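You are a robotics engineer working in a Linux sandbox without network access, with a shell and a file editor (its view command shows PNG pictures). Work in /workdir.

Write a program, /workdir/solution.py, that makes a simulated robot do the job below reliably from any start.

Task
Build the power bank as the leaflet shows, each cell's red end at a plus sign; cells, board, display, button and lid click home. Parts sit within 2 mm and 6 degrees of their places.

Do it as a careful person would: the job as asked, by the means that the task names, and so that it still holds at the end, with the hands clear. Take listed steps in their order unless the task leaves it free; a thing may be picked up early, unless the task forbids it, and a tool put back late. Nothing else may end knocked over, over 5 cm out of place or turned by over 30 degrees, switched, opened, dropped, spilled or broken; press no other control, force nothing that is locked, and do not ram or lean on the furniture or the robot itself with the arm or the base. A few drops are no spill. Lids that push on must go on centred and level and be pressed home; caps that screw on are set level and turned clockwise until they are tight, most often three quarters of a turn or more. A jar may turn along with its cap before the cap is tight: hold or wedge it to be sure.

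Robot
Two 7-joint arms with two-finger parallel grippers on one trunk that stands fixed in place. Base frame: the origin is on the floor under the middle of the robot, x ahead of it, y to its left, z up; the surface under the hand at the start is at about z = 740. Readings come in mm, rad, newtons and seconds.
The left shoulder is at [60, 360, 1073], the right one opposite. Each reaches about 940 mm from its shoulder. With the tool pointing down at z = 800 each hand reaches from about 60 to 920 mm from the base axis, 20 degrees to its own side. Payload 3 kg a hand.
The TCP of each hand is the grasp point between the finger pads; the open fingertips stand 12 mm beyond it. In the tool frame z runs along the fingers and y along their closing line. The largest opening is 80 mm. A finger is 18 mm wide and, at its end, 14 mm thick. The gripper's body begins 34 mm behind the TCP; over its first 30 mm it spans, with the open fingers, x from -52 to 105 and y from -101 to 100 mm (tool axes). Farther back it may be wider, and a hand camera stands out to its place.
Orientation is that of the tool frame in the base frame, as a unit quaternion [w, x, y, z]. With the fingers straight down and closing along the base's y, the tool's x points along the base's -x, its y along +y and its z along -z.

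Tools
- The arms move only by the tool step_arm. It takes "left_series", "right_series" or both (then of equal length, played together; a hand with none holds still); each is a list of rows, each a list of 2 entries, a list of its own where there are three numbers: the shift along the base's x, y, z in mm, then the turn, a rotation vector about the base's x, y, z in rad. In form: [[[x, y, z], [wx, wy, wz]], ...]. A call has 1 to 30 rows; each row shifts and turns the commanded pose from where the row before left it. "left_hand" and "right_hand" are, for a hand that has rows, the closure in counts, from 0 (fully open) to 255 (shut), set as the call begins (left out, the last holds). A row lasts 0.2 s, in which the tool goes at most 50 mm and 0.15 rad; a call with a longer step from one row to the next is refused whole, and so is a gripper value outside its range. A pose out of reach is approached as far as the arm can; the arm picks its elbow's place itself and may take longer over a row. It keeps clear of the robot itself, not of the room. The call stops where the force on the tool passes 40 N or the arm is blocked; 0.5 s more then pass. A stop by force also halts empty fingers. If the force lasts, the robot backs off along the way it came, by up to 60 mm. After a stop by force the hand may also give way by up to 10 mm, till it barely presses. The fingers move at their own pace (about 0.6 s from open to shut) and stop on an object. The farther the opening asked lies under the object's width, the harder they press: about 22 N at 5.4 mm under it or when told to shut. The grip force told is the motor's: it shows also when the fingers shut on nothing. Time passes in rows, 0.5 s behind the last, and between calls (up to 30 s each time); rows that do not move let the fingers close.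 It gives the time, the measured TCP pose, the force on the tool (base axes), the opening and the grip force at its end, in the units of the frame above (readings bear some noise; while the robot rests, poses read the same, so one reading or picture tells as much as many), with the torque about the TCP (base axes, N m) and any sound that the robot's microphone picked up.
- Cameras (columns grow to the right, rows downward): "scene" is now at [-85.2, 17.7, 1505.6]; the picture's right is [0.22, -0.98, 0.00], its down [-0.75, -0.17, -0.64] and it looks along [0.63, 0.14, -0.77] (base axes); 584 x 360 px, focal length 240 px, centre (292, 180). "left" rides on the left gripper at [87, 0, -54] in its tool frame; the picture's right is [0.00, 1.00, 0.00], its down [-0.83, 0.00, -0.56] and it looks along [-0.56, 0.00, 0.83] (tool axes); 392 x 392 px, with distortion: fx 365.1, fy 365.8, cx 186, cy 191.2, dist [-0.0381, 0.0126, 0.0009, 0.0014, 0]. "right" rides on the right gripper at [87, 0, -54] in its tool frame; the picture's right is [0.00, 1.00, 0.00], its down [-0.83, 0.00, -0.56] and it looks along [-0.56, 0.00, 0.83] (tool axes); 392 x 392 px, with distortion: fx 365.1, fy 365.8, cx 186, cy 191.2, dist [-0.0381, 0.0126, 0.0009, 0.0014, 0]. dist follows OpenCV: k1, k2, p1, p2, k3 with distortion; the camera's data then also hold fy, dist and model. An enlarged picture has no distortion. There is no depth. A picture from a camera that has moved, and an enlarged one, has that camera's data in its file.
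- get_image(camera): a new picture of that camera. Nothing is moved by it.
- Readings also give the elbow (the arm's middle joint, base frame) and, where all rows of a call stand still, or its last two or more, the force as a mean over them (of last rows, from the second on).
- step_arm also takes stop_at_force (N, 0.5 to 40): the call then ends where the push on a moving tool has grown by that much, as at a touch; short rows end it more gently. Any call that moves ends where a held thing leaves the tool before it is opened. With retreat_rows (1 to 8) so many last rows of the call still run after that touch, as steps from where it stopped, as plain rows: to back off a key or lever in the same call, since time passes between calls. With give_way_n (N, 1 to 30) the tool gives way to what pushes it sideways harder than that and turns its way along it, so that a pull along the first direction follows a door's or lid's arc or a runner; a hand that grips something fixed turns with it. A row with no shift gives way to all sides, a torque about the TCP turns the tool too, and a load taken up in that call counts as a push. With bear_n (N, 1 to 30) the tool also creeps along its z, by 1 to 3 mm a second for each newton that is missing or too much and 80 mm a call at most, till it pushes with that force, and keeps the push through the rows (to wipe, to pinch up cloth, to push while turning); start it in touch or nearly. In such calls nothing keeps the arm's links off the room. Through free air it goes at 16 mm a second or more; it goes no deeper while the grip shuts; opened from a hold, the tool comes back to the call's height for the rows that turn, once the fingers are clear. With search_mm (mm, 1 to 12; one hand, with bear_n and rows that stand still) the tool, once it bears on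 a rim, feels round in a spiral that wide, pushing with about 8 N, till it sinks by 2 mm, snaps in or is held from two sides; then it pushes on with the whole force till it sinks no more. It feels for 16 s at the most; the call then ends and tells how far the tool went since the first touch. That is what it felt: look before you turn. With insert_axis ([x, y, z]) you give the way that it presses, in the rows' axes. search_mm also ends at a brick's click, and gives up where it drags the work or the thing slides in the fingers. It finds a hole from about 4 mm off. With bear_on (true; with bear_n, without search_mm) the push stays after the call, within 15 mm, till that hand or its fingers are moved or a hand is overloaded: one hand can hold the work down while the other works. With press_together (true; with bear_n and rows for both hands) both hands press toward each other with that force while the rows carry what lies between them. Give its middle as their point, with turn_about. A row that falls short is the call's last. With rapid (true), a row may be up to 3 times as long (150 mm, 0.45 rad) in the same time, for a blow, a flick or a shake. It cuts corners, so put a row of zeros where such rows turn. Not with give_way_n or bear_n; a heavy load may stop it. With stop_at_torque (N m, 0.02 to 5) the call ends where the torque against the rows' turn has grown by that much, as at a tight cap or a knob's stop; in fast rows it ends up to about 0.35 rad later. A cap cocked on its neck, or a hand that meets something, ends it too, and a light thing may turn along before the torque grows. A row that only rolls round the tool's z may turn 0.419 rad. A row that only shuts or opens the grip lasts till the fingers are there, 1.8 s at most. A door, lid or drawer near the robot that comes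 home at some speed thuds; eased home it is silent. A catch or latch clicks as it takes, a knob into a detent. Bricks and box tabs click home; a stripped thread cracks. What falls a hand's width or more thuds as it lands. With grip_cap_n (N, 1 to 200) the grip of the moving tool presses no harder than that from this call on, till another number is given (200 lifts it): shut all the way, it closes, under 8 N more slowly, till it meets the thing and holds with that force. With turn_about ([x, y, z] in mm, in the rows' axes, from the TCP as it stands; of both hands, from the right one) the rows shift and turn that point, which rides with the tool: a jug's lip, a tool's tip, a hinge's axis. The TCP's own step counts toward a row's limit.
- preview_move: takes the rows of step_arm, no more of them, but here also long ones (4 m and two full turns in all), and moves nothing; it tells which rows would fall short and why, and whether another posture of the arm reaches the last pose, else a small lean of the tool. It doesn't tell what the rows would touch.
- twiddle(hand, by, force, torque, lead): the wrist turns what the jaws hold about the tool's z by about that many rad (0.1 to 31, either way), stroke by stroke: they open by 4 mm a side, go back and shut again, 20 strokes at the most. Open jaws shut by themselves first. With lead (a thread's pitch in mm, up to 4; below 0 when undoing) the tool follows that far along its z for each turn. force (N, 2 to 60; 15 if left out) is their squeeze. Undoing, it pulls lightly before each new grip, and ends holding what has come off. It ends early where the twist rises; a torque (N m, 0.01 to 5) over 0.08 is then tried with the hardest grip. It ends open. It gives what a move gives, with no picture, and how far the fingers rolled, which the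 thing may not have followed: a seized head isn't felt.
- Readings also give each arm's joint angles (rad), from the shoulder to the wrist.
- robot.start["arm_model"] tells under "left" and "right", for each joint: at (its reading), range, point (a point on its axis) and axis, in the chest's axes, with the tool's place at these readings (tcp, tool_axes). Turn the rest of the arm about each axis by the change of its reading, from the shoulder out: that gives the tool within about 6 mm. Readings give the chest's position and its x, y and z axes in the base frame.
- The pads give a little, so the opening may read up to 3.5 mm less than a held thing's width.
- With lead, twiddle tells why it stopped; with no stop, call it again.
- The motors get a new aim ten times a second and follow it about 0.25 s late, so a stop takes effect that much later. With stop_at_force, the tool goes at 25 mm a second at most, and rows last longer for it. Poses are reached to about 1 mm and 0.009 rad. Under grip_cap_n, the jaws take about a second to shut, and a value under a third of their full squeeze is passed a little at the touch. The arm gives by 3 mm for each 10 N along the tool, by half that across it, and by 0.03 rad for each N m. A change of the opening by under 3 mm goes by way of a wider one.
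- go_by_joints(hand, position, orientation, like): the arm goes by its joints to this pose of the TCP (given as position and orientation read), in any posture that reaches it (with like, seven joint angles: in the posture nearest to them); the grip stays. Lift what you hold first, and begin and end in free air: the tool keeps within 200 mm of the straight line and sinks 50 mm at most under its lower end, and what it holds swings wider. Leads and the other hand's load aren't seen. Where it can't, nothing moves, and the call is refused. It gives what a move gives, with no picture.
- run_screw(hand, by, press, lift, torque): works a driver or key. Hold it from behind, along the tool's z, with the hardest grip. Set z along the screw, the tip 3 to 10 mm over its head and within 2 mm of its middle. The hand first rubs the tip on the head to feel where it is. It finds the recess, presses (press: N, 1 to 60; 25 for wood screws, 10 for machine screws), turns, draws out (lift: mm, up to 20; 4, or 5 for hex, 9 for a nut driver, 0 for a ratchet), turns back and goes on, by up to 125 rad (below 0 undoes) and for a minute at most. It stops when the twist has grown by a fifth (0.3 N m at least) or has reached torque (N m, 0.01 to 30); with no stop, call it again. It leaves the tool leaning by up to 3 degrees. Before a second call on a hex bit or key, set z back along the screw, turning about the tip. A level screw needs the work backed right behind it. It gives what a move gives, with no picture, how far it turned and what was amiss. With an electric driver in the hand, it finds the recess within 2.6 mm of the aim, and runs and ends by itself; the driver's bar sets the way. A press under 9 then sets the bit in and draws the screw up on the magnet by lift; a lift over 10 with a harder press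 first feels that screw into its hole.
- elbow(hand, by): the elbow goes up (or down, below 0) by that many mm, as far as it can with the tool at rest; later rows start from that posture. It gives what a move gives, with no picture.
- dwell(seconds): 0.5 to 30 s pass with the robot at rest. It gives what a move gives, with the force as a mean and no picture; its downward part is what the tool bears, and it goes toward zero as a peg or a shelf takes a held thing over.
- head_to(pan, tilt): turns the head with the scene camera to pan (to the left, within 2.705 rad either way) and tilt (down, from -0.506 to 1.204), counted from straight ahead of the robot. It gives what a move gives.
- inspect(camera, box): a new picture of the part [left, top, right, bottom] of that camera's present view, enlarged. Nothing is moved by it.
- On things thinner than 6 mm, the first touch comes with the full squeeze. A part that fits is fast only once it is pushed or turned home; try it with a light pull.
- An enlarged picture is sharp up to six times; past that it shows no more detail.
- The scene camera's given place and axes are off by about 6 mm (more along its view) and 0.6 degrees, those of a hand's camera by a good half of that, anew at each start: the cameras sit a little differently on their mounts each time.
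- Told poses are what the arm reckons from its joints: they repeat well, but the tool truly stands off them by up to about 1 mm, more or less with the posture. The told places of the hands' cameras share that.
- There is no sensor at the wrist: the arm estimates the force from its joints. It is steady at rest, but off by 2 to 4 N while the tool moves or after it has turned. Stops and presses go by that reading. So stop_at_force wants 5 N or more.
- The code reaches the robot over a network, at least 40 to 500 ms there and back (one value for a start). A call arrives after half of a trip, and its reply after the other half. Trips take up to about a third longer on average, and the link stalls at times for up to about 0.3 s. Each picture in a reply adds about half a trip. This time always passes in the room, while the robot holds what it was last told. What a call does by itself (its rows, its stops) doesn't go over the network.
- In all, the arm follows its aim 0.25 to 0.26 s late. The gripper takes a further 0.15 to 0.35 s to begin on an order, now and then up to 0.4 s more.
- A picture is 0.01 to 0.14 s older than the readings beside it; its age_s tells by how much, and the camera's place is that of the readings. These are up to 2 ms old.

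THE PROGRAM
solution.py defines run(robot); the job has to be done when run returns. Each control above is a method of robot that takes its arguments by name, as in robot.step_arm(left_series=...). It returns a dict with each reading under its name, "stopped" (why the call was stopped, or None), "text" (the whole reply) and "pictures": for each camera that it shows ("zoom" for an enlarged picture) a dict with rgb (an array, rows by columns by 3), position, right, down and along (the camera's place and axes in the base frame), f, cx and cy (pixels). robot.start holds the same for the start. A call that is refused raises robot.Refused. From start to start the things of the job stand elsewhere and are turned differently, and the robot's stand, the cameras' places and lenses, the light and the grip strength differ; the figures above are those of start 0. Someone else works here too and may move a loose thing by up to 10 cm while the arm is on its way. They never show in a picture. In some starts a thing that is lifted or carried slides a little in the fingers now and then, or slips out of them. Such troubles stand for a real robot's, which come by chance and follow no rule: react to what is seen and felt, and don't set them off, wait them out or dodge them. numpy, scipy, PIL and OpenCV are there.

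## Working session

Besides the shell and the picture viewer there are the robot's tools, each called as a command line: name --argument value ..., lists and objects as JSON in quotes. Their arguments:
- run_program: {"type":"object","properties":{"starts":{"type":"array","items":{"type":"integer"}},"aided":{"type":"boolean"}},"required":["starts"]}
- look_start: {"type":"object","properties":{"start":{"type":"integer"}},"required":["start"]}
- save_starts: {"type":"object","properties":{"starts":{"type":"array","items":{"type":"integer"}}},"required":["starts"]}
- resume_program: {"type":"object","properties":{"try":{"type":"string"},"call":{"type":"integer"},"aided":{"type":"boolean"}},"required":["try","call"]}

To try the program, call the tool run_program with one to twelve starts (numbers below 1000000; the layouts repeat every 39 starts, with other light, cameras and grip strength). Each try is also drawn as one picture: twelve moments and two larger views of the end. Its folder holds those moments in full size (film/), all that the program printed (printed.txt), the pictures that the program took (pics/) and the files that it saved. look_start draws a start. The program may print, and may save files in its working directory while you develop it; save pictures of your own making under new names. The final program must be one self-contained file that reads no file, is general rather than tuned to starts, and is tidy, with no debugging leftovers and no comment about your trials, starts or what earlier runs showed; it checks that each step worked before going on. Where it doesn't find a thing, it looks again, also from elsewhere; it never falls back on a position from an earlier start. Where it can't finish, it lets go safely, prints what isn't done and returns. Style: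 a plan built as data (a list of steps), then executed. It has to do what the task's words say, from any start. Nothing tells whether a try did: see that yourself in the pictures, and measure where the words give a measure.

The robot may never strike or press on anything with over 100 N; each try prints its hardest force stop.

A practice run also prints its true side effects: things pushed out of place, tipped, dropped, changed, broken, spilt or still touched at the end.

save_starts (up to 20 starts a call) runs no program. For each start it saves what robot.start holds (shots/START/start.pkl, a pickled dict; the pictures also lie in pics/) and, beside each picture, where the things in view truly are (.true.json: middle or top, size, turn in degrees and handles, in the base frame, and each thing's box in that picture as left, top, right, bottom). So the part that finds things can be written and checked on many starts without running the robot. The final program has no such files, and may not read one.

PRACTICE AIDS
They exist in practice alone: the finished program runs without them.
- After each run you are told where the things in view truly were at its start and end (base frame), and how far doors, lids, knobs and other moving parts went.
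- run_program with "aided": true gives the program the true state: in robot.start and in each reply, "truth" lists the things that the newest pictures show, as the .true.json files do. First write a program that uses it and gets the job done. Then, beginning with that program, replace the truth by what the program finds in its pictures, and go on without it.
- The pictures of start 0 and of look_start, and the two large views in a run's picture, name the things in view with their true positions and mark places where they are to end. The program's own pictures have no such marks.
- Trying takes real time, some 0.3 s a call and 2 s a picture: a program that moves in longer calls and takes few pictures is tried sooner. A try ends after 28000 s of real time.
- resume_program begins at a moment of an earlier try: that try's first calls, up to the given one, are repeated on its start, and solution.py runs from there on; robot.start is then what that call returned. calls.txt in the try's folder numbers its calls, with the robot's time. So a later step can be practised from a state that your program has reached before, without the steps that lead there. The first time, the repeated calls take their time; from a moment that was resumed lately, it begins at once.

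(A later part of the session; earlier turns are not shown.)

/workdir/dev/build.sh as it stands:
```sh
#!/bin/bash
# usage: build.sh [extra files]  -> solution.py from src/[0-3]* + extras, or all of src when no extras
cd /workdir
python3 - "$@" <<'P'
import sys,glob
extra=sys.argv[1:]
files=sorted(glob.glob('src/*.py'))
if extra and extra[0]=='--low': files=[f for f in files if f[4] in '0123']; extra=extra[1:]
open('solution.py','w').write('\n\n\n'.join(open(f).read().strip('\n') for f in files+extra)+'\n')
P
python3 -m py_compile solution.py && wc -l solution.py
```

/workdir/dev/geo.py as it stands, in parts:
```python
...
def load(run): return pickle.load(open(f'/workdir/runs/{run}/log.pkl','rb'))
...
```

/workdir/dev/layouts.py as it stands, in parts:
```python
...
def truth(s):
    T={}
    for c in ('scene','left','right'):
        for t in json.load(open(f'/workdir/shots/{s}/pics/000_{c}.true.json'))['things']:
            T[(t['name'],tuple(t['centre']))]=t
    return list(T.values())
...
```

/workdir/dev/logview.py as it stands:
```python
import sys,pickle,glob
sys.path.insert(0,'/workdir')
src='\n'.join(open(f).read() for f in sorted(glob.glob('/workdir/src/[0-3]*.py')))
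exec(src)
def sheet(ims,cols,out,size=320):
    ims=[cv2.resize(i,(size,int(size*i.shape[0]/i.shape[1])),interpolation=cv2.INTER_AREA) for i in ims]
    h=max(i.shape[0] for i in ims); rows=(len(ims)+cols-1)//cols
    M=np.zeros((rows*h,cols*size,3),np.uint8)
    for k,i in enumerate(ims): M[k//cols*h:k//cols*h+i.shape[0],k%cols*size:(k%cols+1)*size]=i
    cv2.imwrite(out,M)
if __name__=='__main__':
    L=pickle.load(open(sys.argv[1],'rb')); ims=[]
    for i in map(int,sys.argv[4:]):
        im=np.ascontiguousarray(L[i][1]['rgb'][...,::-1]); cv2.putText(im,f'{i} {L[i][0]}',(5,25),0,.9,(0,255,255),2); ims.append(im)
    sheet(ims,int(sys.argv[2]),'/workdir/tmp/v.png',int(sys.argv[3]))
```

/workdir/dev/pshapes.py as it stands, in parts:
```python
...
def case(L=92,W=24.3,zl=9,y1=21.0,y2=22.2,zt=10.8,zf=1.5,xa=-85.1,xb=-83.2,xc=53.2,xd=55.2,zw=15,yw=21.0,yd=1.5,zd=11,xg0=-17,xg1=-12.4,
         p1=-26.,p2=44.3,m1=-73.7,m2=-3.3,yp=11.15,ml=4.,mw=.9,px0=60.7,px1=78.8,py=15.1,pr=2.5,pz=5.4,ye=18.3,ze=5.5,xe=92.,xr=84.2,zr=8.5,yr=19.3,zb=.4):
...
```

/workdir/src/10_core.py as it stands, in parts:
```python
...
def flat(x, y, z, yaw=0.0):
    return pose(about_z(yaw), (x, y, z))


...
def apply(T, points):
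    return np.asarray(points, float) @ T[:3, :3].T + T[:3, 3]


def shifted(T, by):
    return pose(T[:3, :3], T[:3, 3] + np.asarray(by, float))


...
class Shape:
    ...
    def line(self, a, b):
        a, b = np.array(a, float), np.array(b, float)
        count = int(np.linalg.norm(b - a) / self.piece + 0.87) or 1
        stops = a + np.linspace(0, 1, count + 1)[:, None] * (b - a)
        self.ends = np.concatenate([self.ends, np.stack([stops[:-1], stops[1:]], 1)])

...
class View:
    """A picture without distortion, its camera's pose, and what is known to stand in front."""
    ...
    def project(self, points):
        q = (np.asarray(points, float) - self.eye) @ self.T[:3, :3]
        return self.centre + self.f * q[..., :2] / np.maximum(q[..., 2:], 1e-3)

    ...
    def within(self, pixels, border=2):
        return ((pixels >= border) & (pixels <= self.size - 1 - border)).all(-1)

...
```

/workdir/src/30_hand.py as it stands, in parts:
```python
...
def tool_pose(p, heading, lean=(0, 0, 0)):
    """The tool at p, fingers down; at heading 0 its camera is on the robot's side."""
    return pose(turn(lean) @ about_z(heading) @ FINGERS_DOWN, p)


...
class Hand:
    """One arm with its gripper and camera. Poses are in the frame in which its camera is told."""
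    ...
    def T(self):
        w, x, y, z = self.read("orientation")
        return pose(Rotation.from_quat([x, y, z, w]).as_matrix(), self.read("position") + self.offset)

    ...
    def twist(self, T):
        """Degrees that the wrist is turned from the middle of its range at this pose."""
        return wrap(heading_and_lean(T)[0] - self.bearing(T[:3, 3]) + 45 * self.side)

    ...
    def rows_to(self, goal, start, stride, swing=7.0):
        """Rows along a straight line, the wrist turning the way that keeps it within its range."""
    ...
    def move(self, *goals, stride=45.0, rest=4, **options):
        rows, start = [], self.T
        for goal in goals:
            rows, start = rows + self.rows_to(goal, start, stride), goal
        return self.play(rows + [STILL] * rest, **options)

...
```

```bash
cd /workdir; python3 - <<'E'
import pickle,numpy as np
np.set_printoptions(precision=2,suppress=True,linewidth=150)
out=pickle.load(open('runs/011_start18/log.pkl','rb'))
for r in out:
    e=r[:,3:6]-r[:,:3]
    for nm,p in (('diff',np.diff(r[:,3:6],axis=0)),('cmd',r[:,:3])):
        g=np.arange(-1.6,1.6,.025); K=np.stack(np.meshgrid(g,g,g[g>=-.01],indexing='ij'),-1).reshape(-1,3); K=K[np.linalg.norm(K,axis=1)>.4]
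        if nm=='diff': A=np.concatenate([np.abs(np.exp(2j*np.pi*k@p.T).mean(1)) for k in np.array_split(K,40)])
        else: A=np.concatenate([np.linalg.norm(np.exp(2j*np.pi*k@p.T)@(e-e.mean(0)),axis=1)/len(e) for k in np.array_split(K,40)])
        for i in range(4):
            j=A.argmax(); print(nm,K[j],round(A[j],2),np.linalg.norm(K[j]).round(2)); A[(np.linalg.norm(K-K[j],axis=1)<.25)|(np.linalg.norm(K+K[j],axis=1)<.25)]=0
    print(np.c_[np.diff(r[:,:3],axis=0),e[1:]][:12]); print('autocorr',[np.corrcoef(e[1:,i],e[:-1,i])[0,1].round(2) for i in range(3)])
E
```

```text
diff [0.15 0.1  0.62] 0.42 0.65
diff [-1.   -0.2   0.07] 0.4 1.02
diff [-0.48  0.37  0.85] 0.4 1.04
diff [0.07 1.17 1.2 ] 0.4 1.68
cmd [-1.23  1.05  0.77] 0.13 1.79
cmd [1.27 0.35 0.67] 0.12 1.48
cmd [ 0.67 -0.3   0.9 ] 0.12 1.16
cmd [0.02 1.15 1.07] 0.12 1.57
[[ 2.62 -3.83  1.68  0.51  0.33  0.26]
 [-0.73  0.58  0.76 -0.17  0.34  0.3 ]
 [-4.8   2.07 -0.07  0.03  0.08  0.37]
 [ 1.81  0.21 -1.41 -0.08  0.27  0.48]
 [ 0.74 -3.93  0.6  -0.32 -0.   -0.42]
 [-1.5   0.77  2.08 -0.02  0.13  0.1 ]
 [ 0.46  1.34  1.38  0.22 -0.11  0.02]
 [ 4.09  1.44 -2.64 -0.27 -0.05  0.05]
 [-4.11 -3.38  2.57 -0.06  0.14 -0.12]
 [ 1.44 -0.27 -2.08  0.3   0.1   0.36]
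 [ 1.56  2.98  1.76 -0.06 -0.18  0.1 ]
 [-4.42 -0.51 -2.75  0.06  0.53  0.14]]
autocorr [np.float64(0.03), np.float64(0.03), np.float64(0.12)]
diff [-1.1   0.45  0.8 ] 0.44 1.43
diff [-0.6  -1.43  1.27] 0.43 2.0
diff [ 0.97 -0.65  0.15] 0.42 1.18
diff [-1.3   1.17  0.27] 0.41 1.77
cmd [ 0.05 -0.23  0.4 ] 0.14 0.46
cmd [-1.55 -0.28  1.35] 0.13 2.07
cmd [-0.73 -0.93  0.3 ] 0.13 1.21
cmd [-0.05 -1.13  0.9 ] 0.13 1.44
[[ 4.19 -2.6   0.43 -0.04  0.32 -1.07]
 [-4.44 -2.05  0.38  0.4   0.78 -0.45]
 [ 3.22 -0.17  1.66  0.08  0.05 -0.91]
 [-2.5   2.11 -4.85  0.17  0.24 -0.46]
 [ 3.38 -1.4  -0.06  0.5   0.14 -0.4 ]
 [-4.03 -0.61  0.35  0.62  0.15 -0.65]
 [ 2.95  1.66  4.59 -0.02  0.59 -0.44]
 [ 2.5   2.07 -1.71 -0.22  0.52 -0.93]
 [-0.65  0.85 -3.89  0.73  0.57 -0.54]
 [-4.36 -3.47  0.43 -0.11  0.34 -0.26]
 [ 2.89 -0.6   1.02 -0.4   0.54 -0.49]
 [-1.87 -0.98  2.86 -0.23  0.41 -0.55]]
autocorr [np.float64(0.18), np.float64(0.13), np.float64(0.22)]
```

```bash
cd /workdir
python3 - <<'E'
import sys; sys.path.insert(0,'dev')
from logview import *
L=pickle.load(open('runs/010_start18/log.pkl','rb')); ims=[]
for i,ax in ((0,0),(1,1)):
    v=View(L[i][1]); T=L[i][2]; s=2.
    a,z=np.meshgrid(np.arange(-150,150,1/s),np.arange(-260,30,1/s)); P=np.zeros(a.shape+(3,)); P[...,ax]=a; P[...,2]=z
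    im=cv2.remap(v.rgb,v.project(apply(T,P)).astype(np.float32),None,cv2.INTER_CUBIC)[...,::-1].copy()
    for k in range(-140,150,20): cv2.line(im,(int((k+150)*s),0),(int((k+150)*s),600),(0,200,255) if k else (0,0,255),1); cv2.putText(im,str(k),(int((k+150)*s)-10,10),0,.35,(255,0,0))
    for k in range(-240,30,20): cv2.line(im,(0,int((k+260)*s)),(600,int((k+260)*s)),(0,200,255) if k else (0,0,255),1); cv2.putText(im,str(k),(0,int((k+260)*s)),0,.35,(255,0,0))
    ims.append(im)
cv2.imwrite('tmp/v.png',np.hstack(ims))
E
```

```text
(no output)
```

View /workdir/tmp/v.png

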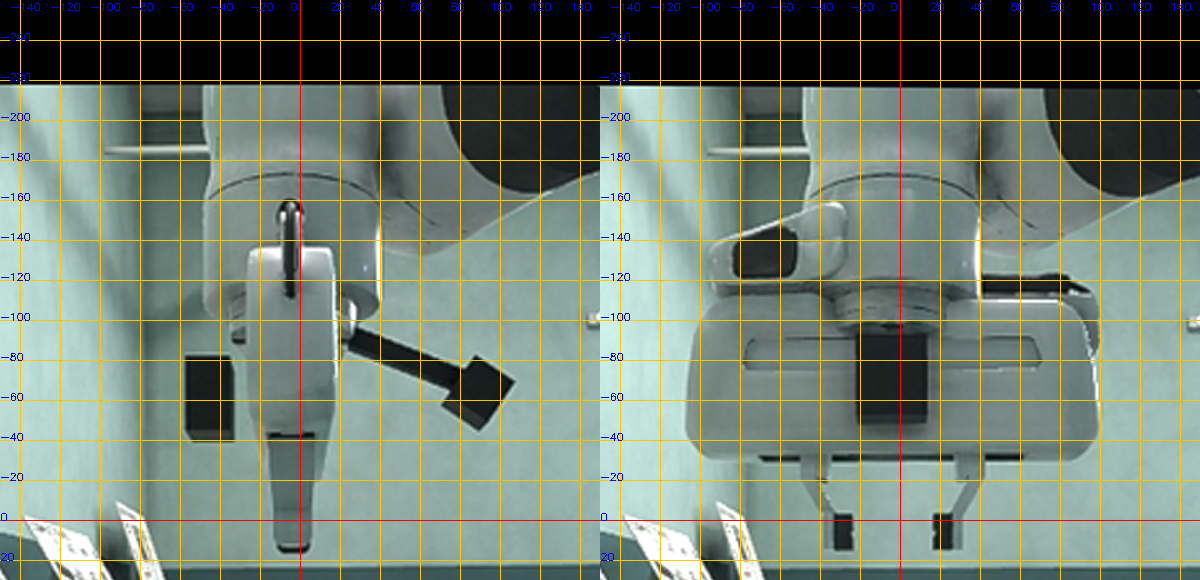

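```bash
cd /workdir
cat > dev/exp4.py <<'E'
import pickle
def run(robot):
    H={n:Hand(robot,n) for n in('left','right')}; out=[]; L,R=H['left'],H['right']
    R.move(tool_pose((390,-240,1020),0),rest=0)
    for h,y in ((L,400),(R,-240),(L,80)):
        if y==80: R.move(tool_pose((450,-500,1000),0),rest=0)
        h.move(tool_pose((390,y,1020),0),rest=5); print(h.name,h.T[:3,3].round(1),h.reading['stopped'])
        reps=[robot.inspect(camera=h.name,box=[a,b,a+196,b+196]) for b in (0,196) for a in (0,196)]
        out.append((h.name,h.T,[r['pictures']['zoom'] for r in reps],[r.get('truth') for r in reps]))
    p=robot.preview_move(left_series=[[[300,0,-200],[0,0,0]],[[300,-200,0],[0,0,0]]]); print({k:v for k,v in p.items() if k!='pictures'})
    p=robot.preview_move(left_series=[[[100,0,-200],[0,0,0]]]); print({k:v for k,v in p.items() if k!='pictures'})
    pickle.dump(out,open('survey.pkl','wb'))
E
dev/build.sh --low dev/exp4.py
```

```text
600 solution.py
```

run_program --starts '[39,40,41]' --aided true

```text
start 39: the program ran to its end; ended at 17 s after 19 calls; force stops 0; side effects: none; picture: runs/012_start39/film.png
truly, at the start (base frame, mm): power bank case middle [644.0, 148.0, 747.0], turned 173.0 degrees; contact bridge middle [571.0, -90.0, 752.0], turned -115.0 degrees; port plate middle [553.0, -128.0, 753.0], turned -115.0 degrees; torch plate middle [535.0, -166.0, 753.0], turned -115.0 degrees; round cell middle [473.0, 328.0, 749.0], turned 124.0 degrees; round cell middle [415.0, 346.0, 749.0], turned -165.0 degrees; round cell middle [663.0, 264.0, 752.0], turned -96.0 degrees; round cell middle [757.0, 325.0, 751.0], turned 179.0 degrees; charging board middle [467.0, 205.0, 760.0], turned 152.0 degrees; charge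 display middle [472.0, -123.0, 754.0], turned -115.0 degrees; power bank lid middle [455.0, 197.0, 747.0], turned -99.0 degrees; fittings board middle [490.0, -98.0, 745.0], turned -115.0 degrees; torch lamp middle [538.0, -302.0, 754.0], turned -90.0 degrees; round loudspeaker middle [588.0, -302.0, 754.0], turned -90.0 degrees; cell board middle [626.0, 329.0, 746.0], turned -96.0 degrees; vibration motor middle [588.0, -340.0, 754.0], turned -90.0 degrees
truly, at the end (base frame, mm): power bank case middle [644.0, 148.0, 747.0], turned 173.0 degrees; round cell middle [473.0, 328.0, 749.0], turned 124.0 degrees; round cell middle [415.0, 346.0, 749.0], turned -165.0 degrees; round cell middle [663.0, 264.0, 752.0], turned -96.0 degrees; round cell middle [757.0, 325.0, 751.0], turned 179.0 degrees; charging board middle [467.0, 205.0, 760.0], turned 152.0 degrees; charge display middle [472.0, -123.0, 754.0], turned -115.0 degrees; power bank lid middle [455.0, 197.0, 747.0], turned -99.0 degrees; back shell middle [475.0, -535.0, 745.0], turned -90.0 degrees; microphone middle [538.0, -380.0, 753.0], turned -90.0 degrees; main board middle [475.0, -340.0, 752.0], turned -90.0 degrees; square camera middle [588.0, -380.0, 754.0], turned -90.0 degrees; earpiece middle [538.0, -340.0, 753.0], turned -90.0 degrees; small parts board middle [560.0, -340.0, 745.0], turned -90.0 degrees; vibration motor middle [588.0, -340.0, 754.0], turned -90.0 degrees; torch lamp middle [538.0, -302.0, 754.0], turned -90.0 degrees
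 motor', 'centre': [588.0, -340.0, 754.0], 'size': [14.0, 7.0, 5.0], 'yaw': -90.0, 'tilt': 0, 'foot_top_z': [751.0, 756.0]}]}
{'stopped': None, 'text': 'every row is in reach', 'every row is in reach': '', 'truth': [{'name': 'power bank case', 'centre': [644.0, 148.0, 747.0], 'size': [184.0, 49.0, 15.0], 'yaw': 173.0, 'tilt': 0, 'foot_top_z': [740.0, 755.0]}, {'name': 'contact bridge', 'centre': [571.0, -90.0, 752.0], 'size': [4.0, 41.0, 17.0], 'yaw': -115.0, 'tilt': 0, 'foot_top_z': [744.0, 761.0]}, {'name': 'port plate', 'centre': [553.0, -128.0, 753.0], 'size': [5.0, 41.0, 19.0], 'yaw': -115.0, 'tilt': 0, 'foot_top_z': [744.0, 763.0]}, {'name': 'torch plate', 'centre': [535.0, -166.0, 753.0], 'size': [5.0, 41.0, 19.0], 'yaw': -115.0, 'tilt': 0, 'foot_top_z': [744.0, 763.0]}, {'name': 'round cell', 'centre': [473.0, 328.0, 749.0], 'size': [65.0, 18.0, 18.0], 'yaw': 124.0, 'tilt': 68, 'foot_top_z': [737.0, 761.0]}, {'name': 'round cell', 'centre': [415.0, 346.0, 749.0], 'size': [65.0, 18.0, 18.0], 'yaw': -165.0, 'tilt': 0, 'foot_top_z': [740.0, 758.0]}, {'name': 'round cell', 'centre': [663.0, 264.0, 752.0], 'size': [65.0, 18.0, 18.0], 'yaw': -96.0, 'tilt': 6, 'foot_top_z': [740.0, 764.0]}, {'name': 'round cell', 'centre': [757.0, 325.0, 751.0], 'size': [65.0, 18.0, 18.0], 'yaw': 179.0, 'tilt': 4, 'foot_top_z': [740.0, 763.0]}, {'name': 'charging board', 'centre': [467.0, 205.0, 760.0], 'size': [26.0, 38.0, 13.0], 'yaw': 152.0, 'tilt': 0, 'foot_top_z': [754.0, 767.0]}, {'name': 'charge display', 'centre': [472.0, -123.0, 754.0], 'size': [14.0, 21.0, 5.0], 'yaw': -115.0, 'tilt': 0, 'foot_top_z': [751.0, 756.0]}, {'name': 'power bank lid', 'centre': [455.0, 197.0, 747.0], 'size': [184.0, 49.0, 14.0], 'yaw': -99.0, 'tilt': 0, 'foot_top_z': [740.0, 754.0]}, {'name': 'back shell',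 'centre': [475.0, -535.0, 745.0], 'size': [118.0, 50.0, 11.0], 'yaw': -90.0, 'tilt': 0, 'foot_top_z': [740.0, 751.0]}, {'name': 'main board', 'centre': [475.0, -340.0, 752.0], 'size': [112.0, 45.0, 3.0], 'yaw': -90.0, 'tilt': 0, 'foot_top_z': [751.0, 754.0]}, {'name': 'earpiece', 'centre': [538.0, -340.0, 753.0], 'size': [6.0, 14.0, 3.0], 'yaw': -90.0, 'tilt': 0, 'foot_top_z': [751.0, 754.0]}, {'name': 'small parts board', 'centre': [560.0, -340.0, 745.0], 'size': [140.0, 250.0, 11.0], 'yaw': -90.0, 'tilt': 0, 'foot_top_z': [740.0, 751.0]}, {'name': 'vibration motor', 'centre': [588.0, -340.0, 754.0], 'size': [14.0, 7.0, 5.0], 'yaw': -90.0, 'tilt': 0, 'foot_top_z': [751.0, 756.0]}]}

start 40: the program ran to its end; ended at 14 s after 19 calls; force stops 0; side effects: none; picture: runs/012_start40/film.png
truly, at the start (base frame, mm): power bank case middle [725.0, 120.0, 747.0], turned 121.0 degrees; contact bridge middle [771.0, -43.0, 752.0], turned -91.0 degrees; port plate middle [770.0, -85.0, 753.0], turned -91.0 degrees; torch plate middle [770.0, -127.0, 753.0], turned -91.0 degrees; round cell middle [642.0, 463.0, 749.0], turned 89.0 degrees; round cell middle [656.0, 314.0, 753.0], turned 86.0 degrees; round cell middle [744.0, 460.0, 749.0], turned 41.0 degrees; round cell middle [829.0, 375.0, 752.0], turned 165.0 degrees; charging board middle [549.0, -74.0, 747.0], turned -76.0 degrees; charge display middle [695.0, -114.0, 754.0], turned -91.0 degrees; button cap middle [628.0, -83.0, 756.0], turned -91.0 degrees; power bank lid middle [573.0, 114.0, 747.0], turned -62.0 degrees; fittings board middle [700.0, -84.0, 745.0], turned -91.0 degrees; cell board middle [705.0, 344.0, 746.0], turned -87.0 degrees; torch lamp middle [688.0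, -302.0, 754.0], turned -90.0 degrees; main board middle [625.0, -340.0, 752.0], turned -90.0 degrees
truly, at the end (base frame, mm): power bank case middle [725.0, 120.0, 747.0], turned 121.0 degrees; round cell middle [642.0, 463.0, 749.0], turned 89.0 degrees; round cell middle [656.0, 314.0, 753.0], turned 86.0 degrees; round cell middle [744.0, 460.0, 749.0], turned 41.0 degrees; round cell middle [829.0, 375.0, 752.0], turned 165.0 degrees; charging board middle [549.0, -74.0, 747.0], turned -76.0 degrees; power bank lid middle [573.0, 114.0, 747.0], turned -62.0 degrees; back shell middle [625.0, -535.0, 745.0], turned -90.0 degrees; main board middle [625.0, -340.0, 752.0], turned -90.0 degrees; microphone middle [688.0, -380.0, 753.0], turned -90.0 degrees; earpiece middle [688.0, -340.0, 753.0], turned -90.0 degrees; torch lamp middle [688.0, -302.0, 754.0], turned -90.0 degrees; small parts board middle [710.0, -340.0, 745.0], turned -90.0 degrees; square camera middle [738.0, -380.0, 754.0], turned -90.0 degrees; vibration motor middle [738.0, -340.0, 754.0], turned -90.0 degrees; number keypad middle [720.0, -704.0, 754.0], turned -90.0 degrees
 754.0]}, {'name': 'torch lamp', 'centre': [688.0, -302.0, 754.0], 'size': [6.0, 13.0, 5.0], 'yaw': -90.0, 'tilt': 0, 'foot_top_z': [751.0, 756.0]}]}
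{'stopped': None, 'text': 'every row is in reach', 'every row is in reach': '', 'truth': [{'name': 'power bank case', 'centre': [725.0, 120.0, 747.0], 'size': [184.0, 49.0, 15.0], 'yaw': 121.0, 'tilt': 0, 'foot_top_z': [740.0, 755.0]}, {'name': 'contact bridge', 'centre': [771.0, -43.0, 752.0], 'size': [4.0, 41.0, 17.0], 'yaw': -91.0, 'tilt': 0, 'foot_top_z': [744.0, 761.0]}, {'name': 'port plate', 'centre': [770.0, -85.0, 753.0], 'size': [5.0, 41.0, 19.0], 'yaw': -91.0, 'tilt': 0, 'foot_top_z': [744.0, 763.0]}, {'name': 'torch plate', 'centre': [770.0, -127.0, 753.0], 'size': [5.0, 41.0, 19.0], 'yaw': -91.0, 'tilt': 0, 'foot_top_z': [744.0, 763.0]}, {'name': 'round cell', 'centre': [642.0, 463.0, 749.0], 'size': [65.0, 18.0, 18.0], 'yaw': 89.0, 'tilt': 0, 'foot_top_z': [740.0, 758.0]}, {'name': 'round cell', 'centre': [656.0, 314.0, 753.0], 'size': [65.0, 18.0, 18.0], 'yaw': 86.0, 'tilt': 22, 'foot_top_z': [741.0, 765.0]}, {'name': 'round cell', 'centre': [744.0, 460.0, 749.0], 'size': [65.0, 18.0, 18.0], 'yaw': 41.0, 'tilt': 0, 'foot_top_z': [740.0, 758.0]}, {'name': 'round cell', 'centre': [829.0, 375.0, 752.0], 'size': [65.0, 18.0, 18.0], 'yaw': 165.0, 'tilt': 5, 'foot_top_z': [740.0, 764.0]}, {'name': 'charging board', 'centre': [549.0, -74.0, 747.0], 'size': [26.0, 38.0, 13.0], 'yaw': -76.0, 'tilt': 0, 'foot_top_z': [740.0, 753.0]}, {'name': 'charge display', 'centre': [695.0, -114.0, 754.0], 'size': [14.0, 21.0, 5.0], 'yaw': -91.0, 'tilt': 0, 'foot_top_z': [751.0, 756.0]}, {'name': 'button cap', 'centre': [628.0, -83.0, 756.0], 'size': [10.0, 10.0, 10.0], 'yaw': -91.0, 'tilt': 0, 'foot_top_z': [751.0, 761.0]}, {'name': 'power bank lid', 'centre': [573.0, 114.0, 747.0], 'size': [184.0, 49.0, 14.0], 'yaw': -62.0, 'tilt': 0, 'foot_top_z': [740.0, 754.0]}, {'name': 'back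 shell', 'centre': [625.0, -535.0, 745.0], 'size': [118.0, 50.0, 11.0], 'yaw': -90.0, 'tilt': 0, 'foot_top_z': [740.0, 751.0]}, {'name': 'main board', 'centre': [625.0, -340.0, 752.0], 'size': [112.0, 45.0, 3.0], 'yaw': -90.0, 'tilt': 0, 'foot_top_z': [751.0, 754.0]}, {'name': 'earpiece', 'centre': [688.0, -340.0, 753.0], 'size': [6.0, 14.0, 3.0], 'yaw': -90.0, 'tilt': 0, 'foot_top_z': [751.0, 754.0]}, {'name': 'torch lamp', 'centre': [688.0, -302.0, 754.0], 'size': [6.0, 13.0, 5.0], 'yaw': -90.0, 'tilt': 0, 'foot_top_z': [751.0, 756.0]}]}

start 41: the program ran to its end; ended at 21 s after 19 calls; force stops 0; side effects: none; picture: runs/012_start41/film.png
truly, at the start (base frame, mm): power bank case middle [731.0, 84.0, 747.0], turned 55.0 degrees; contact bridge middle [680.0, -93.0, 752.0], turned -90.0 degrees; port plate middle [680.0, -135.0, 753.0], turned -90.0 degrees; torch plate middle [680.0, -177.0, 753.0], turned -90.0 degrees; round cell middle [453.0, 188.0, 749.0], turned -101.0 degrees; round cell middle [541.0, 408.0, 749.0], turned 63.0 degrees; round cell middle [587.0, 190.0, 749.0], turned 145.0 degrees; round cell middle [801.0, 321.0, 749.0], turned 47.0 degrees; charging board middle [534.0, -243.0, 747.0], turned -61.0 degrees; charge display middle [605.0, -165.0, 754.0], turned -90.0 degrees; button cap middle [538.0, -135.0, 756.0], turned -90.0 degrees; power bank lid middle [576.0, 52.0, 747.0], turned 114.0 degrees; cell board middle [610.0, 300.0, 746.0], turned -90.0 degrees; fittings board middle [610.0, -135.0, 745.0], turned -90.0 degrees; torch lamp middle [588.0, -352.0, 754.0], turned -90.0 degrees; round loudspeaker middle [638.0, -352.0, 754.0], turned -90.0 degrees
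truly, at the end (base frame, mm): power bank case middle [731.0, 84.0, 747.0], turned 55.0 degrees; round cell middle [453.0, 188.0, 749.0], turned -101.0 degrees; round cell middle [541.0, 408.0, 749.0], turned 63.0 degrees; round cell middle [587.0, 190.0, 749.0], turned 145.0 degrees; round cell middle [801.0, 321.0, 749.0], turned 47.0 degrees; charging board middle [534.0, -243.0, 747.0], turned -61.0 degrees; power bank lid middle [576.0, 52.0, 747.0], turned 114.0 degrees; main board middle [525.0, -390.0, 752.0], turned -90.0 degrees; back shell middle [525.0, -585.0, 745.0], turned -90.0 degrees; microphone middle [588.0, -430.0, 753.0], turned -90.0 degrees; earpiece middle [588.0, -390.0, 753.0], turned -90.0 degrees; square camera middle [638.0, -430.0, 754.0], turned -90.0 degrees; torch lamp middle [588.0, -352.0, 754.0], turned -90.0 degrees; small parts board middle [610.0, -390.0, 745.0], turned -90.0 degrees; vibration motor middle [638.0, -390.0, 754.0], turned -90.0 degrees; round loudspeaker middle [638.0, -352.0, 754.0], turned -90.0 degrees
754.0]}, {'name': 'torch lamp', 'centre': [588.0, -352.0, 754.0], 'size': [6.0, 13.0, 5.0], 'yaw': -90.0, 'tilt': 0, 'foot_top_z': [751.0, 756.0]}]}
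{'stopped': None, 'text': 'every row is in reach', 'every row is in reach': '', 'truth': [{'name': 'power bank case', 'centre': [731.0, 84.0, 747.0], 'size': [184.0, 49.0, 15.0], 'yaw': 55.0, 'tilt': 0, 'foot_top_z': [740.0, 755.0]}, {'name': 'contact bridge', 'centre': [680.0, -93.0, 752.0], 'size': [4.0, 41.0, 17.0], 'yaw': -90.0, 'tilt': 0, 'foot_top_z': [744.0, 761.0]}, {'name': 'port plate', 'centre': [680.0, -135.0, 753.0], 'size': [5.0, 41.0, 19.0], 'yaw': -90.0, 'tilt': 0, 'foot_top_z': [744.0, 763.0]}, {'name': 'torch plate', 'centre': [680.0, -177.0, 753.0], 'size': [5.0, 41.0, 19.0], 'yaw': -90.0, 'tilt': 0, 'foot_top_z': [744.0, 763.0]}, {'name': 'round cell', 'centre': [453.0, 188.0, 749.0], 'size': [65.0, 18.0, 18.0], 'yaw': -101.0, 'tilt': 0, 'foot_top_z': [740.0, 758.0]}, {'name': 'round cell', 'centre': [541.0, 408.0, 749.0], 'size': [65.0, 18.0, 18.0], 'yaw': 63.0, 'tilt': 0, 'foot_top_z': [740.0, 758.0]}, {'name': 'round cell', 'centre': [587.0, 190.0, 749.0], 'size': [65.0, 18.0, 18.0], 'yaw': 145.0, 'tilt': 0, 'foot_top_z': [740.0, 758.0]}, {'name': 'round cell', 'centre': [801.0, 321.0, 749.0], 'size': [65.0, 18.0, 18.0], 'yaw': 47.0, 'tilt': 0, 'foot_top_z': [740.0, 758.0]}, {'name': 'charging board', 'centre': [534.0, -243.0, 747.0], 'size': [26.0, 38.0, 13.0], 'yaw': -61.0, 'tilt': 0, 'foot_top_z': [740.0, 753.0]}, {'name': 'charge display', 'centre': [605.0, -165.0, 754.0], 'size': [14.0, 21.0, 5.0], 'yaw': -90.0, 'tilt': 0, 'foot_top_z': [751.0, 756.0]}, {'name': 'button cap', 'centre': [538.0, -135.0, 756.0], 'size': [10.0, 10.0, 10.0], 'yaw': -90.0, 'tilt': 0, 'foot_top_z': [751.0, 761.0]}, {'name': 'power bank lid', 'centre': [576.0, 52.0, 747.0], 'size': [184.0, 49.0, 14.0], 'yaw': 114.0, 'tilt': 0, 'foot_top_z': [740.0, 754.0]}, {'name': 'main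 board', 'centre': [525.0, -390.0, 752.0], 'size': [112.0, 45.0, 3.0], 'yaw': -90.0, 'tilt': 0, 'foot_top_z': [751.0, 754.0]}, {'name': 'back shell', 'centre': [525.0, -585.0, 745.0], 'size': [118.0, 50.0, 11.0], 'yaw': -90.0, 'tilt': 0, 'foot_top_z': [740.0, 751.0]}, {'name': 'earpiece', 'centre': [588.0, -390.0, 753.0], 'size': [6.0, 14.0, 3.0], 'yaw': -90.0, 'tilt': 0, 'foot_top_z': [751.0, 754.0]}, {'name': 'torch lamp', 'centre': [588.0, -352.0, 754.0], 'size': [6.0, 13.0, 5.0], 'yaw': -90.0, 'tilt': 0, 'foot_top_z': [751.0, 756.0]}]}
```

```bash
cd /workdir; cut -c1-420 runs/012_start39/printed.txt; python3 - <<'E'
import sys; sys.path.insert(0,'dev')
from logview import *
ims=[]
for s in (39,40):
  S=pickle.load(open(f'runs/012_start{s}/survey.pkl','rb'))
  for n,T,ps,tr in (S[0],S[2],S[1]):
    if s==39: print([(p['rgb'].shape,p['f'],p['cx'],p['cy'],np.round(p['along'],3).tolist()) for p in ps][::3])
    ims.append(np.vstack([np.hstack([p['rgb'] for p in ps[:2]]),np.hstack([p['rgb'] for p in ps[2:]])])[::-1,::-1,::-1].copy())
sheet(ims,3,'tmp/v.png',520)
E
```

```text
left [ 389.6  400.1 1020.1] None
right [ 390.4 -239.8 1019.7] None
left [ 390.8   80.4 1019.8] None
{'stopped': None, 'text': 'left hand would fall short: row 2 (row 2: the arm is stretched; short by 244.0 mm and 0.0 rad; no clear posture reaches the last pose from here)', 'left hand would fall short': 'row 2 (row 2: the arm is stretched; short by 244.0 mm and 0.0 rad; no clear posture reaches the last pose from here)', 'truth': [{'name': 'power bank case', 'centre': [644.0, 148.0, 747.0], 'size': [184.0, 49.0, 15.
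{'stopped': None, 'text': 'every row is in reach', 'every row is in reach': '', 'truth': [{'name': 'power bank case', 'centre': [644.0, 148.0, 747.0], 'size': [184.0, 49.0, 15.0], 'yaw': 173.0, 'tilt': 0, 'foot_top_z': [740.0, 755.0]}, {'name': 'contact bridge', 'centre': [571.0, -90.0, 752.0], 'size': [4.0, 41.0, 17.0], 'yaw': -115.0, 'tilt': 0, 'foot_top_z': [744.0, 761.0]}, {'name': 'port plate', 'centre': [553.0,
[((392, 392, 3), 715.6, 372.3, 382.1, [0.562, 0.001, -0.827]), ((392, 392, 3), 718.4, -19.6, -9.0, [0.562, 0.001, -0.827])]
[((392, 392, 3), 715.6, 372.3, 382.1, [0.562, 0.001, -0.827]), ((392, 392, 3), 718.4, -19.6, -9.0, [0.562, 0.001, -0.827])]
[((392, 392, 3), 715.6, 372.3, 382.1, [0.562, 0.001, -0.827]), ((392, 392, 3), 718.4, -19.6, -9.0, [0.562, 0.001, -0.827])]
```

View /workdir/tmp/v.png

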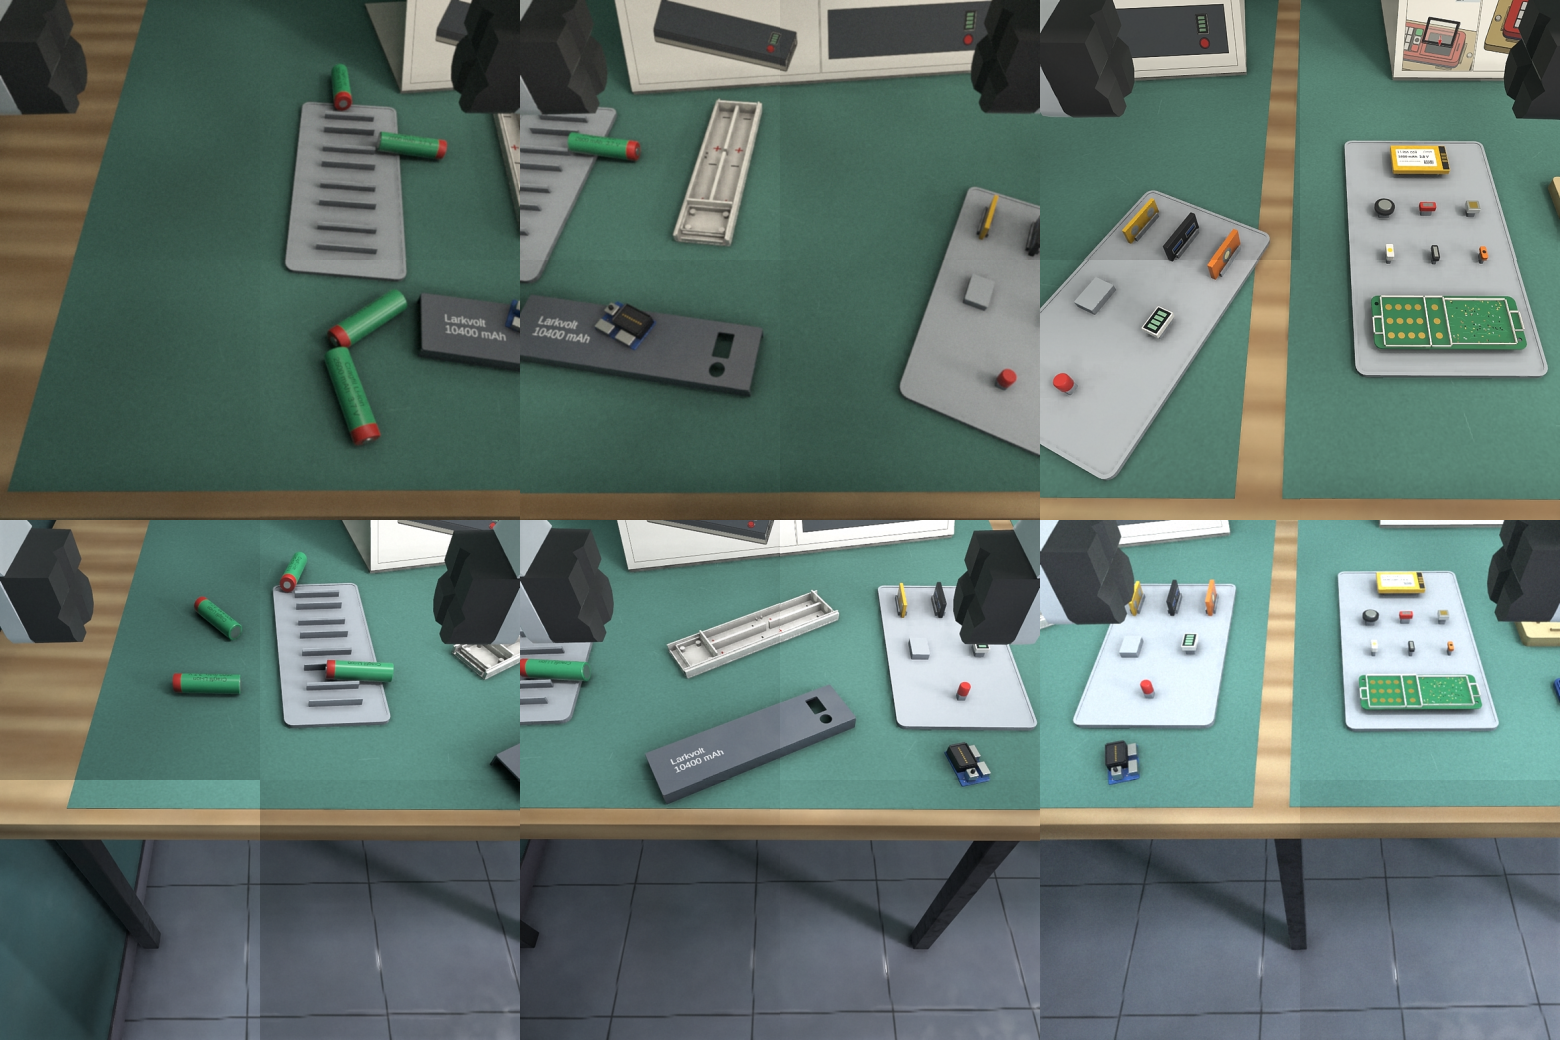

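```bash
cd /workdir; cat dev/layouts.py | head -16; ls shots/3 shots/3/pics; python3 - <<'E'
import json
d=json.load(open('shots/3/pics/000_left.true.json')); print(str(d)[:600])
E
cat > dev/colstat.py <<'E'
import sys,json; sys.path.insert(0,'dev')
from logview import *
def mat_colour(rgb):
    c=np.log(rgb.reshape(-1,3).astype(np.float32)+4); u=c[:,0]-c[:,1]; v=c[:,2]-c[:,1]
    ok=(u<-.25)&(u>-1.1)&(v>-.45)&(v<.15)&(c[:,1]>3.6)
    return np.median(c[ok],0),ok.mean()
rows={}
for s in range(39):
    st=pickle.load(open(f'shots/{s}/start.pkl','rb'))
    for cam in('left','right'):
        v=View(st['pictures'][cam]); tr=json.load(open(f'shots/{s}/pics/000_{cam}.true.json')); tr=tr if isinstance(tr,list) else tr['things']
        m,fr=mat_colour(v.rgb); L=np.log(v.rgb.astype(np.float32)+4)-m
        rows.setdefault('mat',[]).append([m[0]-m[1],m[2]-m[1],m[1],fr])
        for t in tr:
            T=flat(*t['centre'],t['yaw']); h=np.array(t['size'])/2
            px=v.project(apply(T,np.array(list(product(*zip(-h,h))))))
            if not v.within(px,3).all() or px[:,1].max()>290: continue
            M=np.zeros(v.rgb.shape[:2],np.uint8); cv2.fillConvexPoly(M,cv2.convexHull(np.int32(px)),1)
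            n=t['name']; small=M.sum()<1500
            M=cv2.dilate(M,np.ones((9,9),np.uint8)) if small else cv2.erode(M,np.ones((7,7),np.uint8))
            p=L[M>0]; q=np.c_[p[:,0]-p[:,1],p[:,2]-p[:,1],p.mean(1)]
            def add(k,sel): rows.setdefault(k,[]).append(np.r_[np.median(q[sel],0),len(sel)])
            top=lambda x,f: np.argsort(-x)[:max(3,int(len(x)*f))]
            if n=='round cell': add('cell green',top(-q[:,1]-.3*q[:,0],.25)); add('cell red',top(q[:,0],.03))
            elif n=='button cap': add(n,top(q[:,0],.1))
            elif n in('contact bridge','torch plate'): add(n,top(-q[:,1],.12))
            elif n=='charging board': add('pcb',top(q[:,1],.04)); add('socket',top(-q[:,2],.1))
            elif n in('port plate','charge display'): add(n,top(-q[:,2],.1))
            elif n in('power bank case','power bank lid','fittings board','cell board'): add(n,np.arange(len(q)))
np.set_printoptions(precision=2,suppress=True,linewidth=170)
for k,r in rows.items():
    r=np.array(r); print(f'{k:16s}',len(r),*[np.percentile(r[:,i],[0,10,50,90,100]) for i in range(3)])
E
python3 dev/colstat.py
```

```text
import json, numpy as np, cv2
def truth(s):
    T={}
    for c in ('scene','left','right'):
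        for t in json.load(open(f'/workdir/shots/{s}/pics/000_{c}.true.json'))['things']:
            T[(t['name'],tuple(t['centre']))]=t
    return list(T.values())
if __name__=='__main__':
    col={'power bank case':(255,255,255),'round cell':(0,220,0),'charging board':(255,80,0),'power bank lid':(90,90,90),'contact bridge':(0,220,255),'port plate':(0,0,0),'torch plate':(0,120,255),'button cap':(0,0,255),'charge display':(200,255,200)}
    W,H=300,190;M=np.full((H*7,W*6,3),(70,90,50),np.uint8)
    for s in range(39):
        ox,oy=(s%6)*W,(s//6)*H
        T=sorted(truth(s),key=lambda t:(t['name'] in col,t['centre'][2]))
        for t in T:
            a=np.radians(t['yaw']);R=np.array([[np.cos(a),-np.sin(a)],[np.sin(a),np.cos(a)]])
            c=np.array([[1,1],[1,-1],[-1,-1],[-1,1]])*np.array(t['size'][:2])/2@R.T+t['centre'][:2]
shots/3:
pics
start.pkl

shots/3/pics:
000_left.json
000_left.png
000_left.true.json
000_right.json
000_right.png
000_right.true.json
000_scene.json
000_scene.png
000_scene.true.json
{'time_s': 0.0, 'things': [{'name': 'power bank case', 'centre': [704.0, 17.0, 747.0], 'size': [184.0, 49.0, 15.0], 'yaw': 106.0, 'tilt': 0, 'foot_top_z': [740.0, 755.0], 'box': [-22, 194, 139, 262]}, {'name': 'contact bridge', 'centre': [680.0, -143.0, 752.0], 'size': [4.0, 41.0, 17.0], 'yaw': -90.0, 'tilt': 0, 'foot_top_z': [744.0, 761.0]}, {'name': 'port plate', 'centre': [680.0, -185.0, 753.0], 'size': [5.0, 41.0, 19.0], 'yaw': -90.0, 'tilt': 0, 'foot_top_z': [744.0, 763.0]}, {'name': 'torch plate', 'centre': [680.0, -227.0, 753.0], 'size': [5.0, 41.0, 19.0], 'yaw': -90.0, 'tilt': 0, 'foot
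mat              78 [-0.55 -0.47 -0.4  -0.34 -0.26] [-0.2  -0.16 -0.1  -0.04  0.  ] [4.19 4.38 4.52 4.68 4.91]
cell green       99 [-0.57 -0.52 -0.46 -0.36 -0.32] [-0.32 -0.3  -0.28 -0.25 -0.23] [-0.46 -0.21 -0.05  0.08  0.19]
cell red         99 [1.04 1.26 1.44 1.54 1.62] [-0.18 -0.04  0.01  0.04  0.06] [-0.66 -0.38 -0.15  0.01  0.17]
cell board       7 [0.34 0.34 0.35 0.36 0.37] [0.11 0.12 0.12 0.13 0.13] [0.3  0.32 0.43 0.52 0.53]
contact bridge   35 [0.56 0.57 0.59 0.62 0.63] [-0.9  -0.87 -0.73 -0.62 -0.41] [-0.12 -0.05  0.26  0.39  0.44]
port plate       33 [0.29 0.32 0.34 0.37 0.4 ] [0.09 0.11 0.13 0.15 0.17] [-0.92 -0.86 -0.75 -0.61 -0.51]
torch plate      33 [0.86 0.88 0.91 0.95 0.98] [-0.62 -0.59 -0.49 -0.44 -0.38] [0.13 0.16 0.24 0.3  0.36]
charge display   33 [0.03 0.12 0.19 0.24 0.35] [-0.28 -0.1  -0.06 -0.    0.1 ] [-1.13 -0.71 -0.3  -0.    0.03]
button cap       26 [1.23 1.26 1.4  1.49 1.54] [0.   0.03 0.05 0.05 0.07] [-0.22 -0.16 -0.02  0.1   0.15]
fittings board   7 [0.34 0.34 0.35 0.36 0.36] [0.11 0.11 0.12 0.13 0.13] [0.56 0.57 0.57 0.59 0.59]
pcb              17 [-0.05 -0.01  0.05  0.15  0.18] [0.39 0.4  0.47 0.53 0.54] [-0.65 -0.52 -0.34 -0.24 -0.22]
socket           17 [0.06 0.13 0.27 0.35 0.37] [0.11 0.14 0.18 0.22 0.25] [-1.21 -1.18 -0.87 -0.68 -0.63]
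power bank case  3 [0.4  0.41 0.41 0.41 0.41] [0.05 0.05 0.05 0.05 0.05] [0.6  0.61 0.66 0.69 0.7 ]
power bank lid   1 [0.32 0.32 0.32 0.32 0.32] [0.15 0.15 0.15 0.15 0.15] [0.05 0.05 0.05 0.05 0.05]
```

```bash
cd /workdir
python3 - <<'E'
import sys; sys.path.insert(0,'dev')
from layouts import truth
import numpy as np
for s in range(39):
    T=truth(s); lf=[t for t in T if t['name']=='power bank leaflet']
    out=[]
    for t in T:
        if t['name'] in('power bank case','round cell','charging board','power bank lid','contact bridge','port plate','torch plate'):
            x,y,z=t['centre']; d=min(np.hypot(x-60,y-360),np.hypot(x-60,y+360)); gap=999
            if lf:
                l=lf[0]; a=np.radians(l['yaw']); q=np.array([x,y])-l['centre'][:2]; u=q@[np.cos(a),np.sin(a)]; w=q@[-np.sin(a),np.cos(a)]
                gap=np.hypot(max(abs(u)-210,0),max(-w-96.5,0))
            if d>775 or gap<105: out.append(f"{t['name'].split()[-1] if 'plate' not in t['name'] else t['name'][:4]}({x:.0f},{y:.0f},{z:.0f}|{t['yaw']:.0f}) d{d:.0f} g{gap:.0f}")
    if out: print(s,'' if lf else 'NOLEAF',*out)
E
```

```text
1 NOLEAF bridge(771,-43,752|-91) d778 g999
5 NOLEAF cell(837,384,749|-45) d777 g999
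9 NOLEAF case(761,5,747|173) d786 g999
11 NOLEAF case(800,127,747|-75) d776 g999
12 NOLEAF case(791,79,747|127) d783 g999 port(795,-103,753|-55) d779 g999 torc(819,-138,753|-55) d791 g999 cell(860,298,749|-55) d802 g999
14 NOLEAF case(812,98,747|-57) d796 g999 bridge(831,-168,752|-115) d795 g999
16 NOLEAF cell(879,279,752|71) d823 g999
17 NOLEAF board(833,-291,747|25) d776 g999
21 NOLEAF case(785,21,747|119) d800 g999
24  case(665,113,747|96) d653 g104
25 NOLEAF case(758,-1,747|113) d785 g999
26  cell(713,109,749|-95) d700 g96 lid(739,-155,747|-86) d709 g79
29 NOLEAF case(831,-57,747|93) d828 g999
32 NOLEAF board(836,24,747|-2) d846 g999
35 NOLEAF cell(829,227,751|-149) d780 g999
```

```bash
cd /workdir; cat > dev/exp4.py <<'E'
import pickle
def run(robot):
    H={n:Hand(robot,n) for n in('left','right')}; out=[]; L,R=H['left'],H['right']; txt=[]
    park=lambda h: h.move(tool_pose((430,520*h.side,980),0),rest=0)
    park(L)
    for h,st in ((R,[(397,-60),(607,-60),(607,-300),(397,-300)]),(L,[(397,420),(607,420),(607,180),(397,180)])):
        for x,y in st:
            h.move(tool_pose((x,y,937),0),rest=4)
            r=robot.inspect(camera=h.name,box=[0,0,392,392]); out.append((h.name,h.T,r['pictures']['zoom'],r.get('truth')))
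        if h is R: park(h)
    pickle.dump((out,robot.start.get('truth')),open('survey.pkl','wb'))
    if abs(robot.start['left_position'][0]*10)%3<1.5:
      h=L; h.move(tool_pose((550,300,850),0))
      def ok(T):
        mid=shifted(T,[0,0,40]); return robot.preview_move(left_series=h.rows_to(mid,h.T,300,50)+h.rows_to(T,mid,300,50))['text']
      for lean in (0,10,20,30):
        for d in range(780+lean*3,830+lean*4,10):
            b=np.radians(-20); t=ok(tool_pose((60+d*np.cos(b),360+d*np.sin(b),755),-20,np.radians(lean)*np.array([np.sin(b),-np.cos(b),0])))
            if 'every' not in t: txt.append(f'lean {lean} d {d} {t[:150]}'); break
      for x,y in ((380,-100),(380,100),(380,300),(450,-100),(450,100),(550,-100),(550,100),(650,-100)):
        line=''
        for tw in range(-160,161,40):
            T=tool_pose((x,y,755),0); T=tool_pose((x,y,755),tw-h.twist(T)); t=ok(T); line+='.' if 'every' in t else 'X'
            if 'every' not in t: txt.append(f'   {x} {y} {tw} {t[:200]}')
        txt.append(f'{x} {y} {line}')
      open('reach.txt','w').write('\n'.join(txt))
E
dev/build.sh --low dev/exp4.py
```

```text
614 solution.py
```

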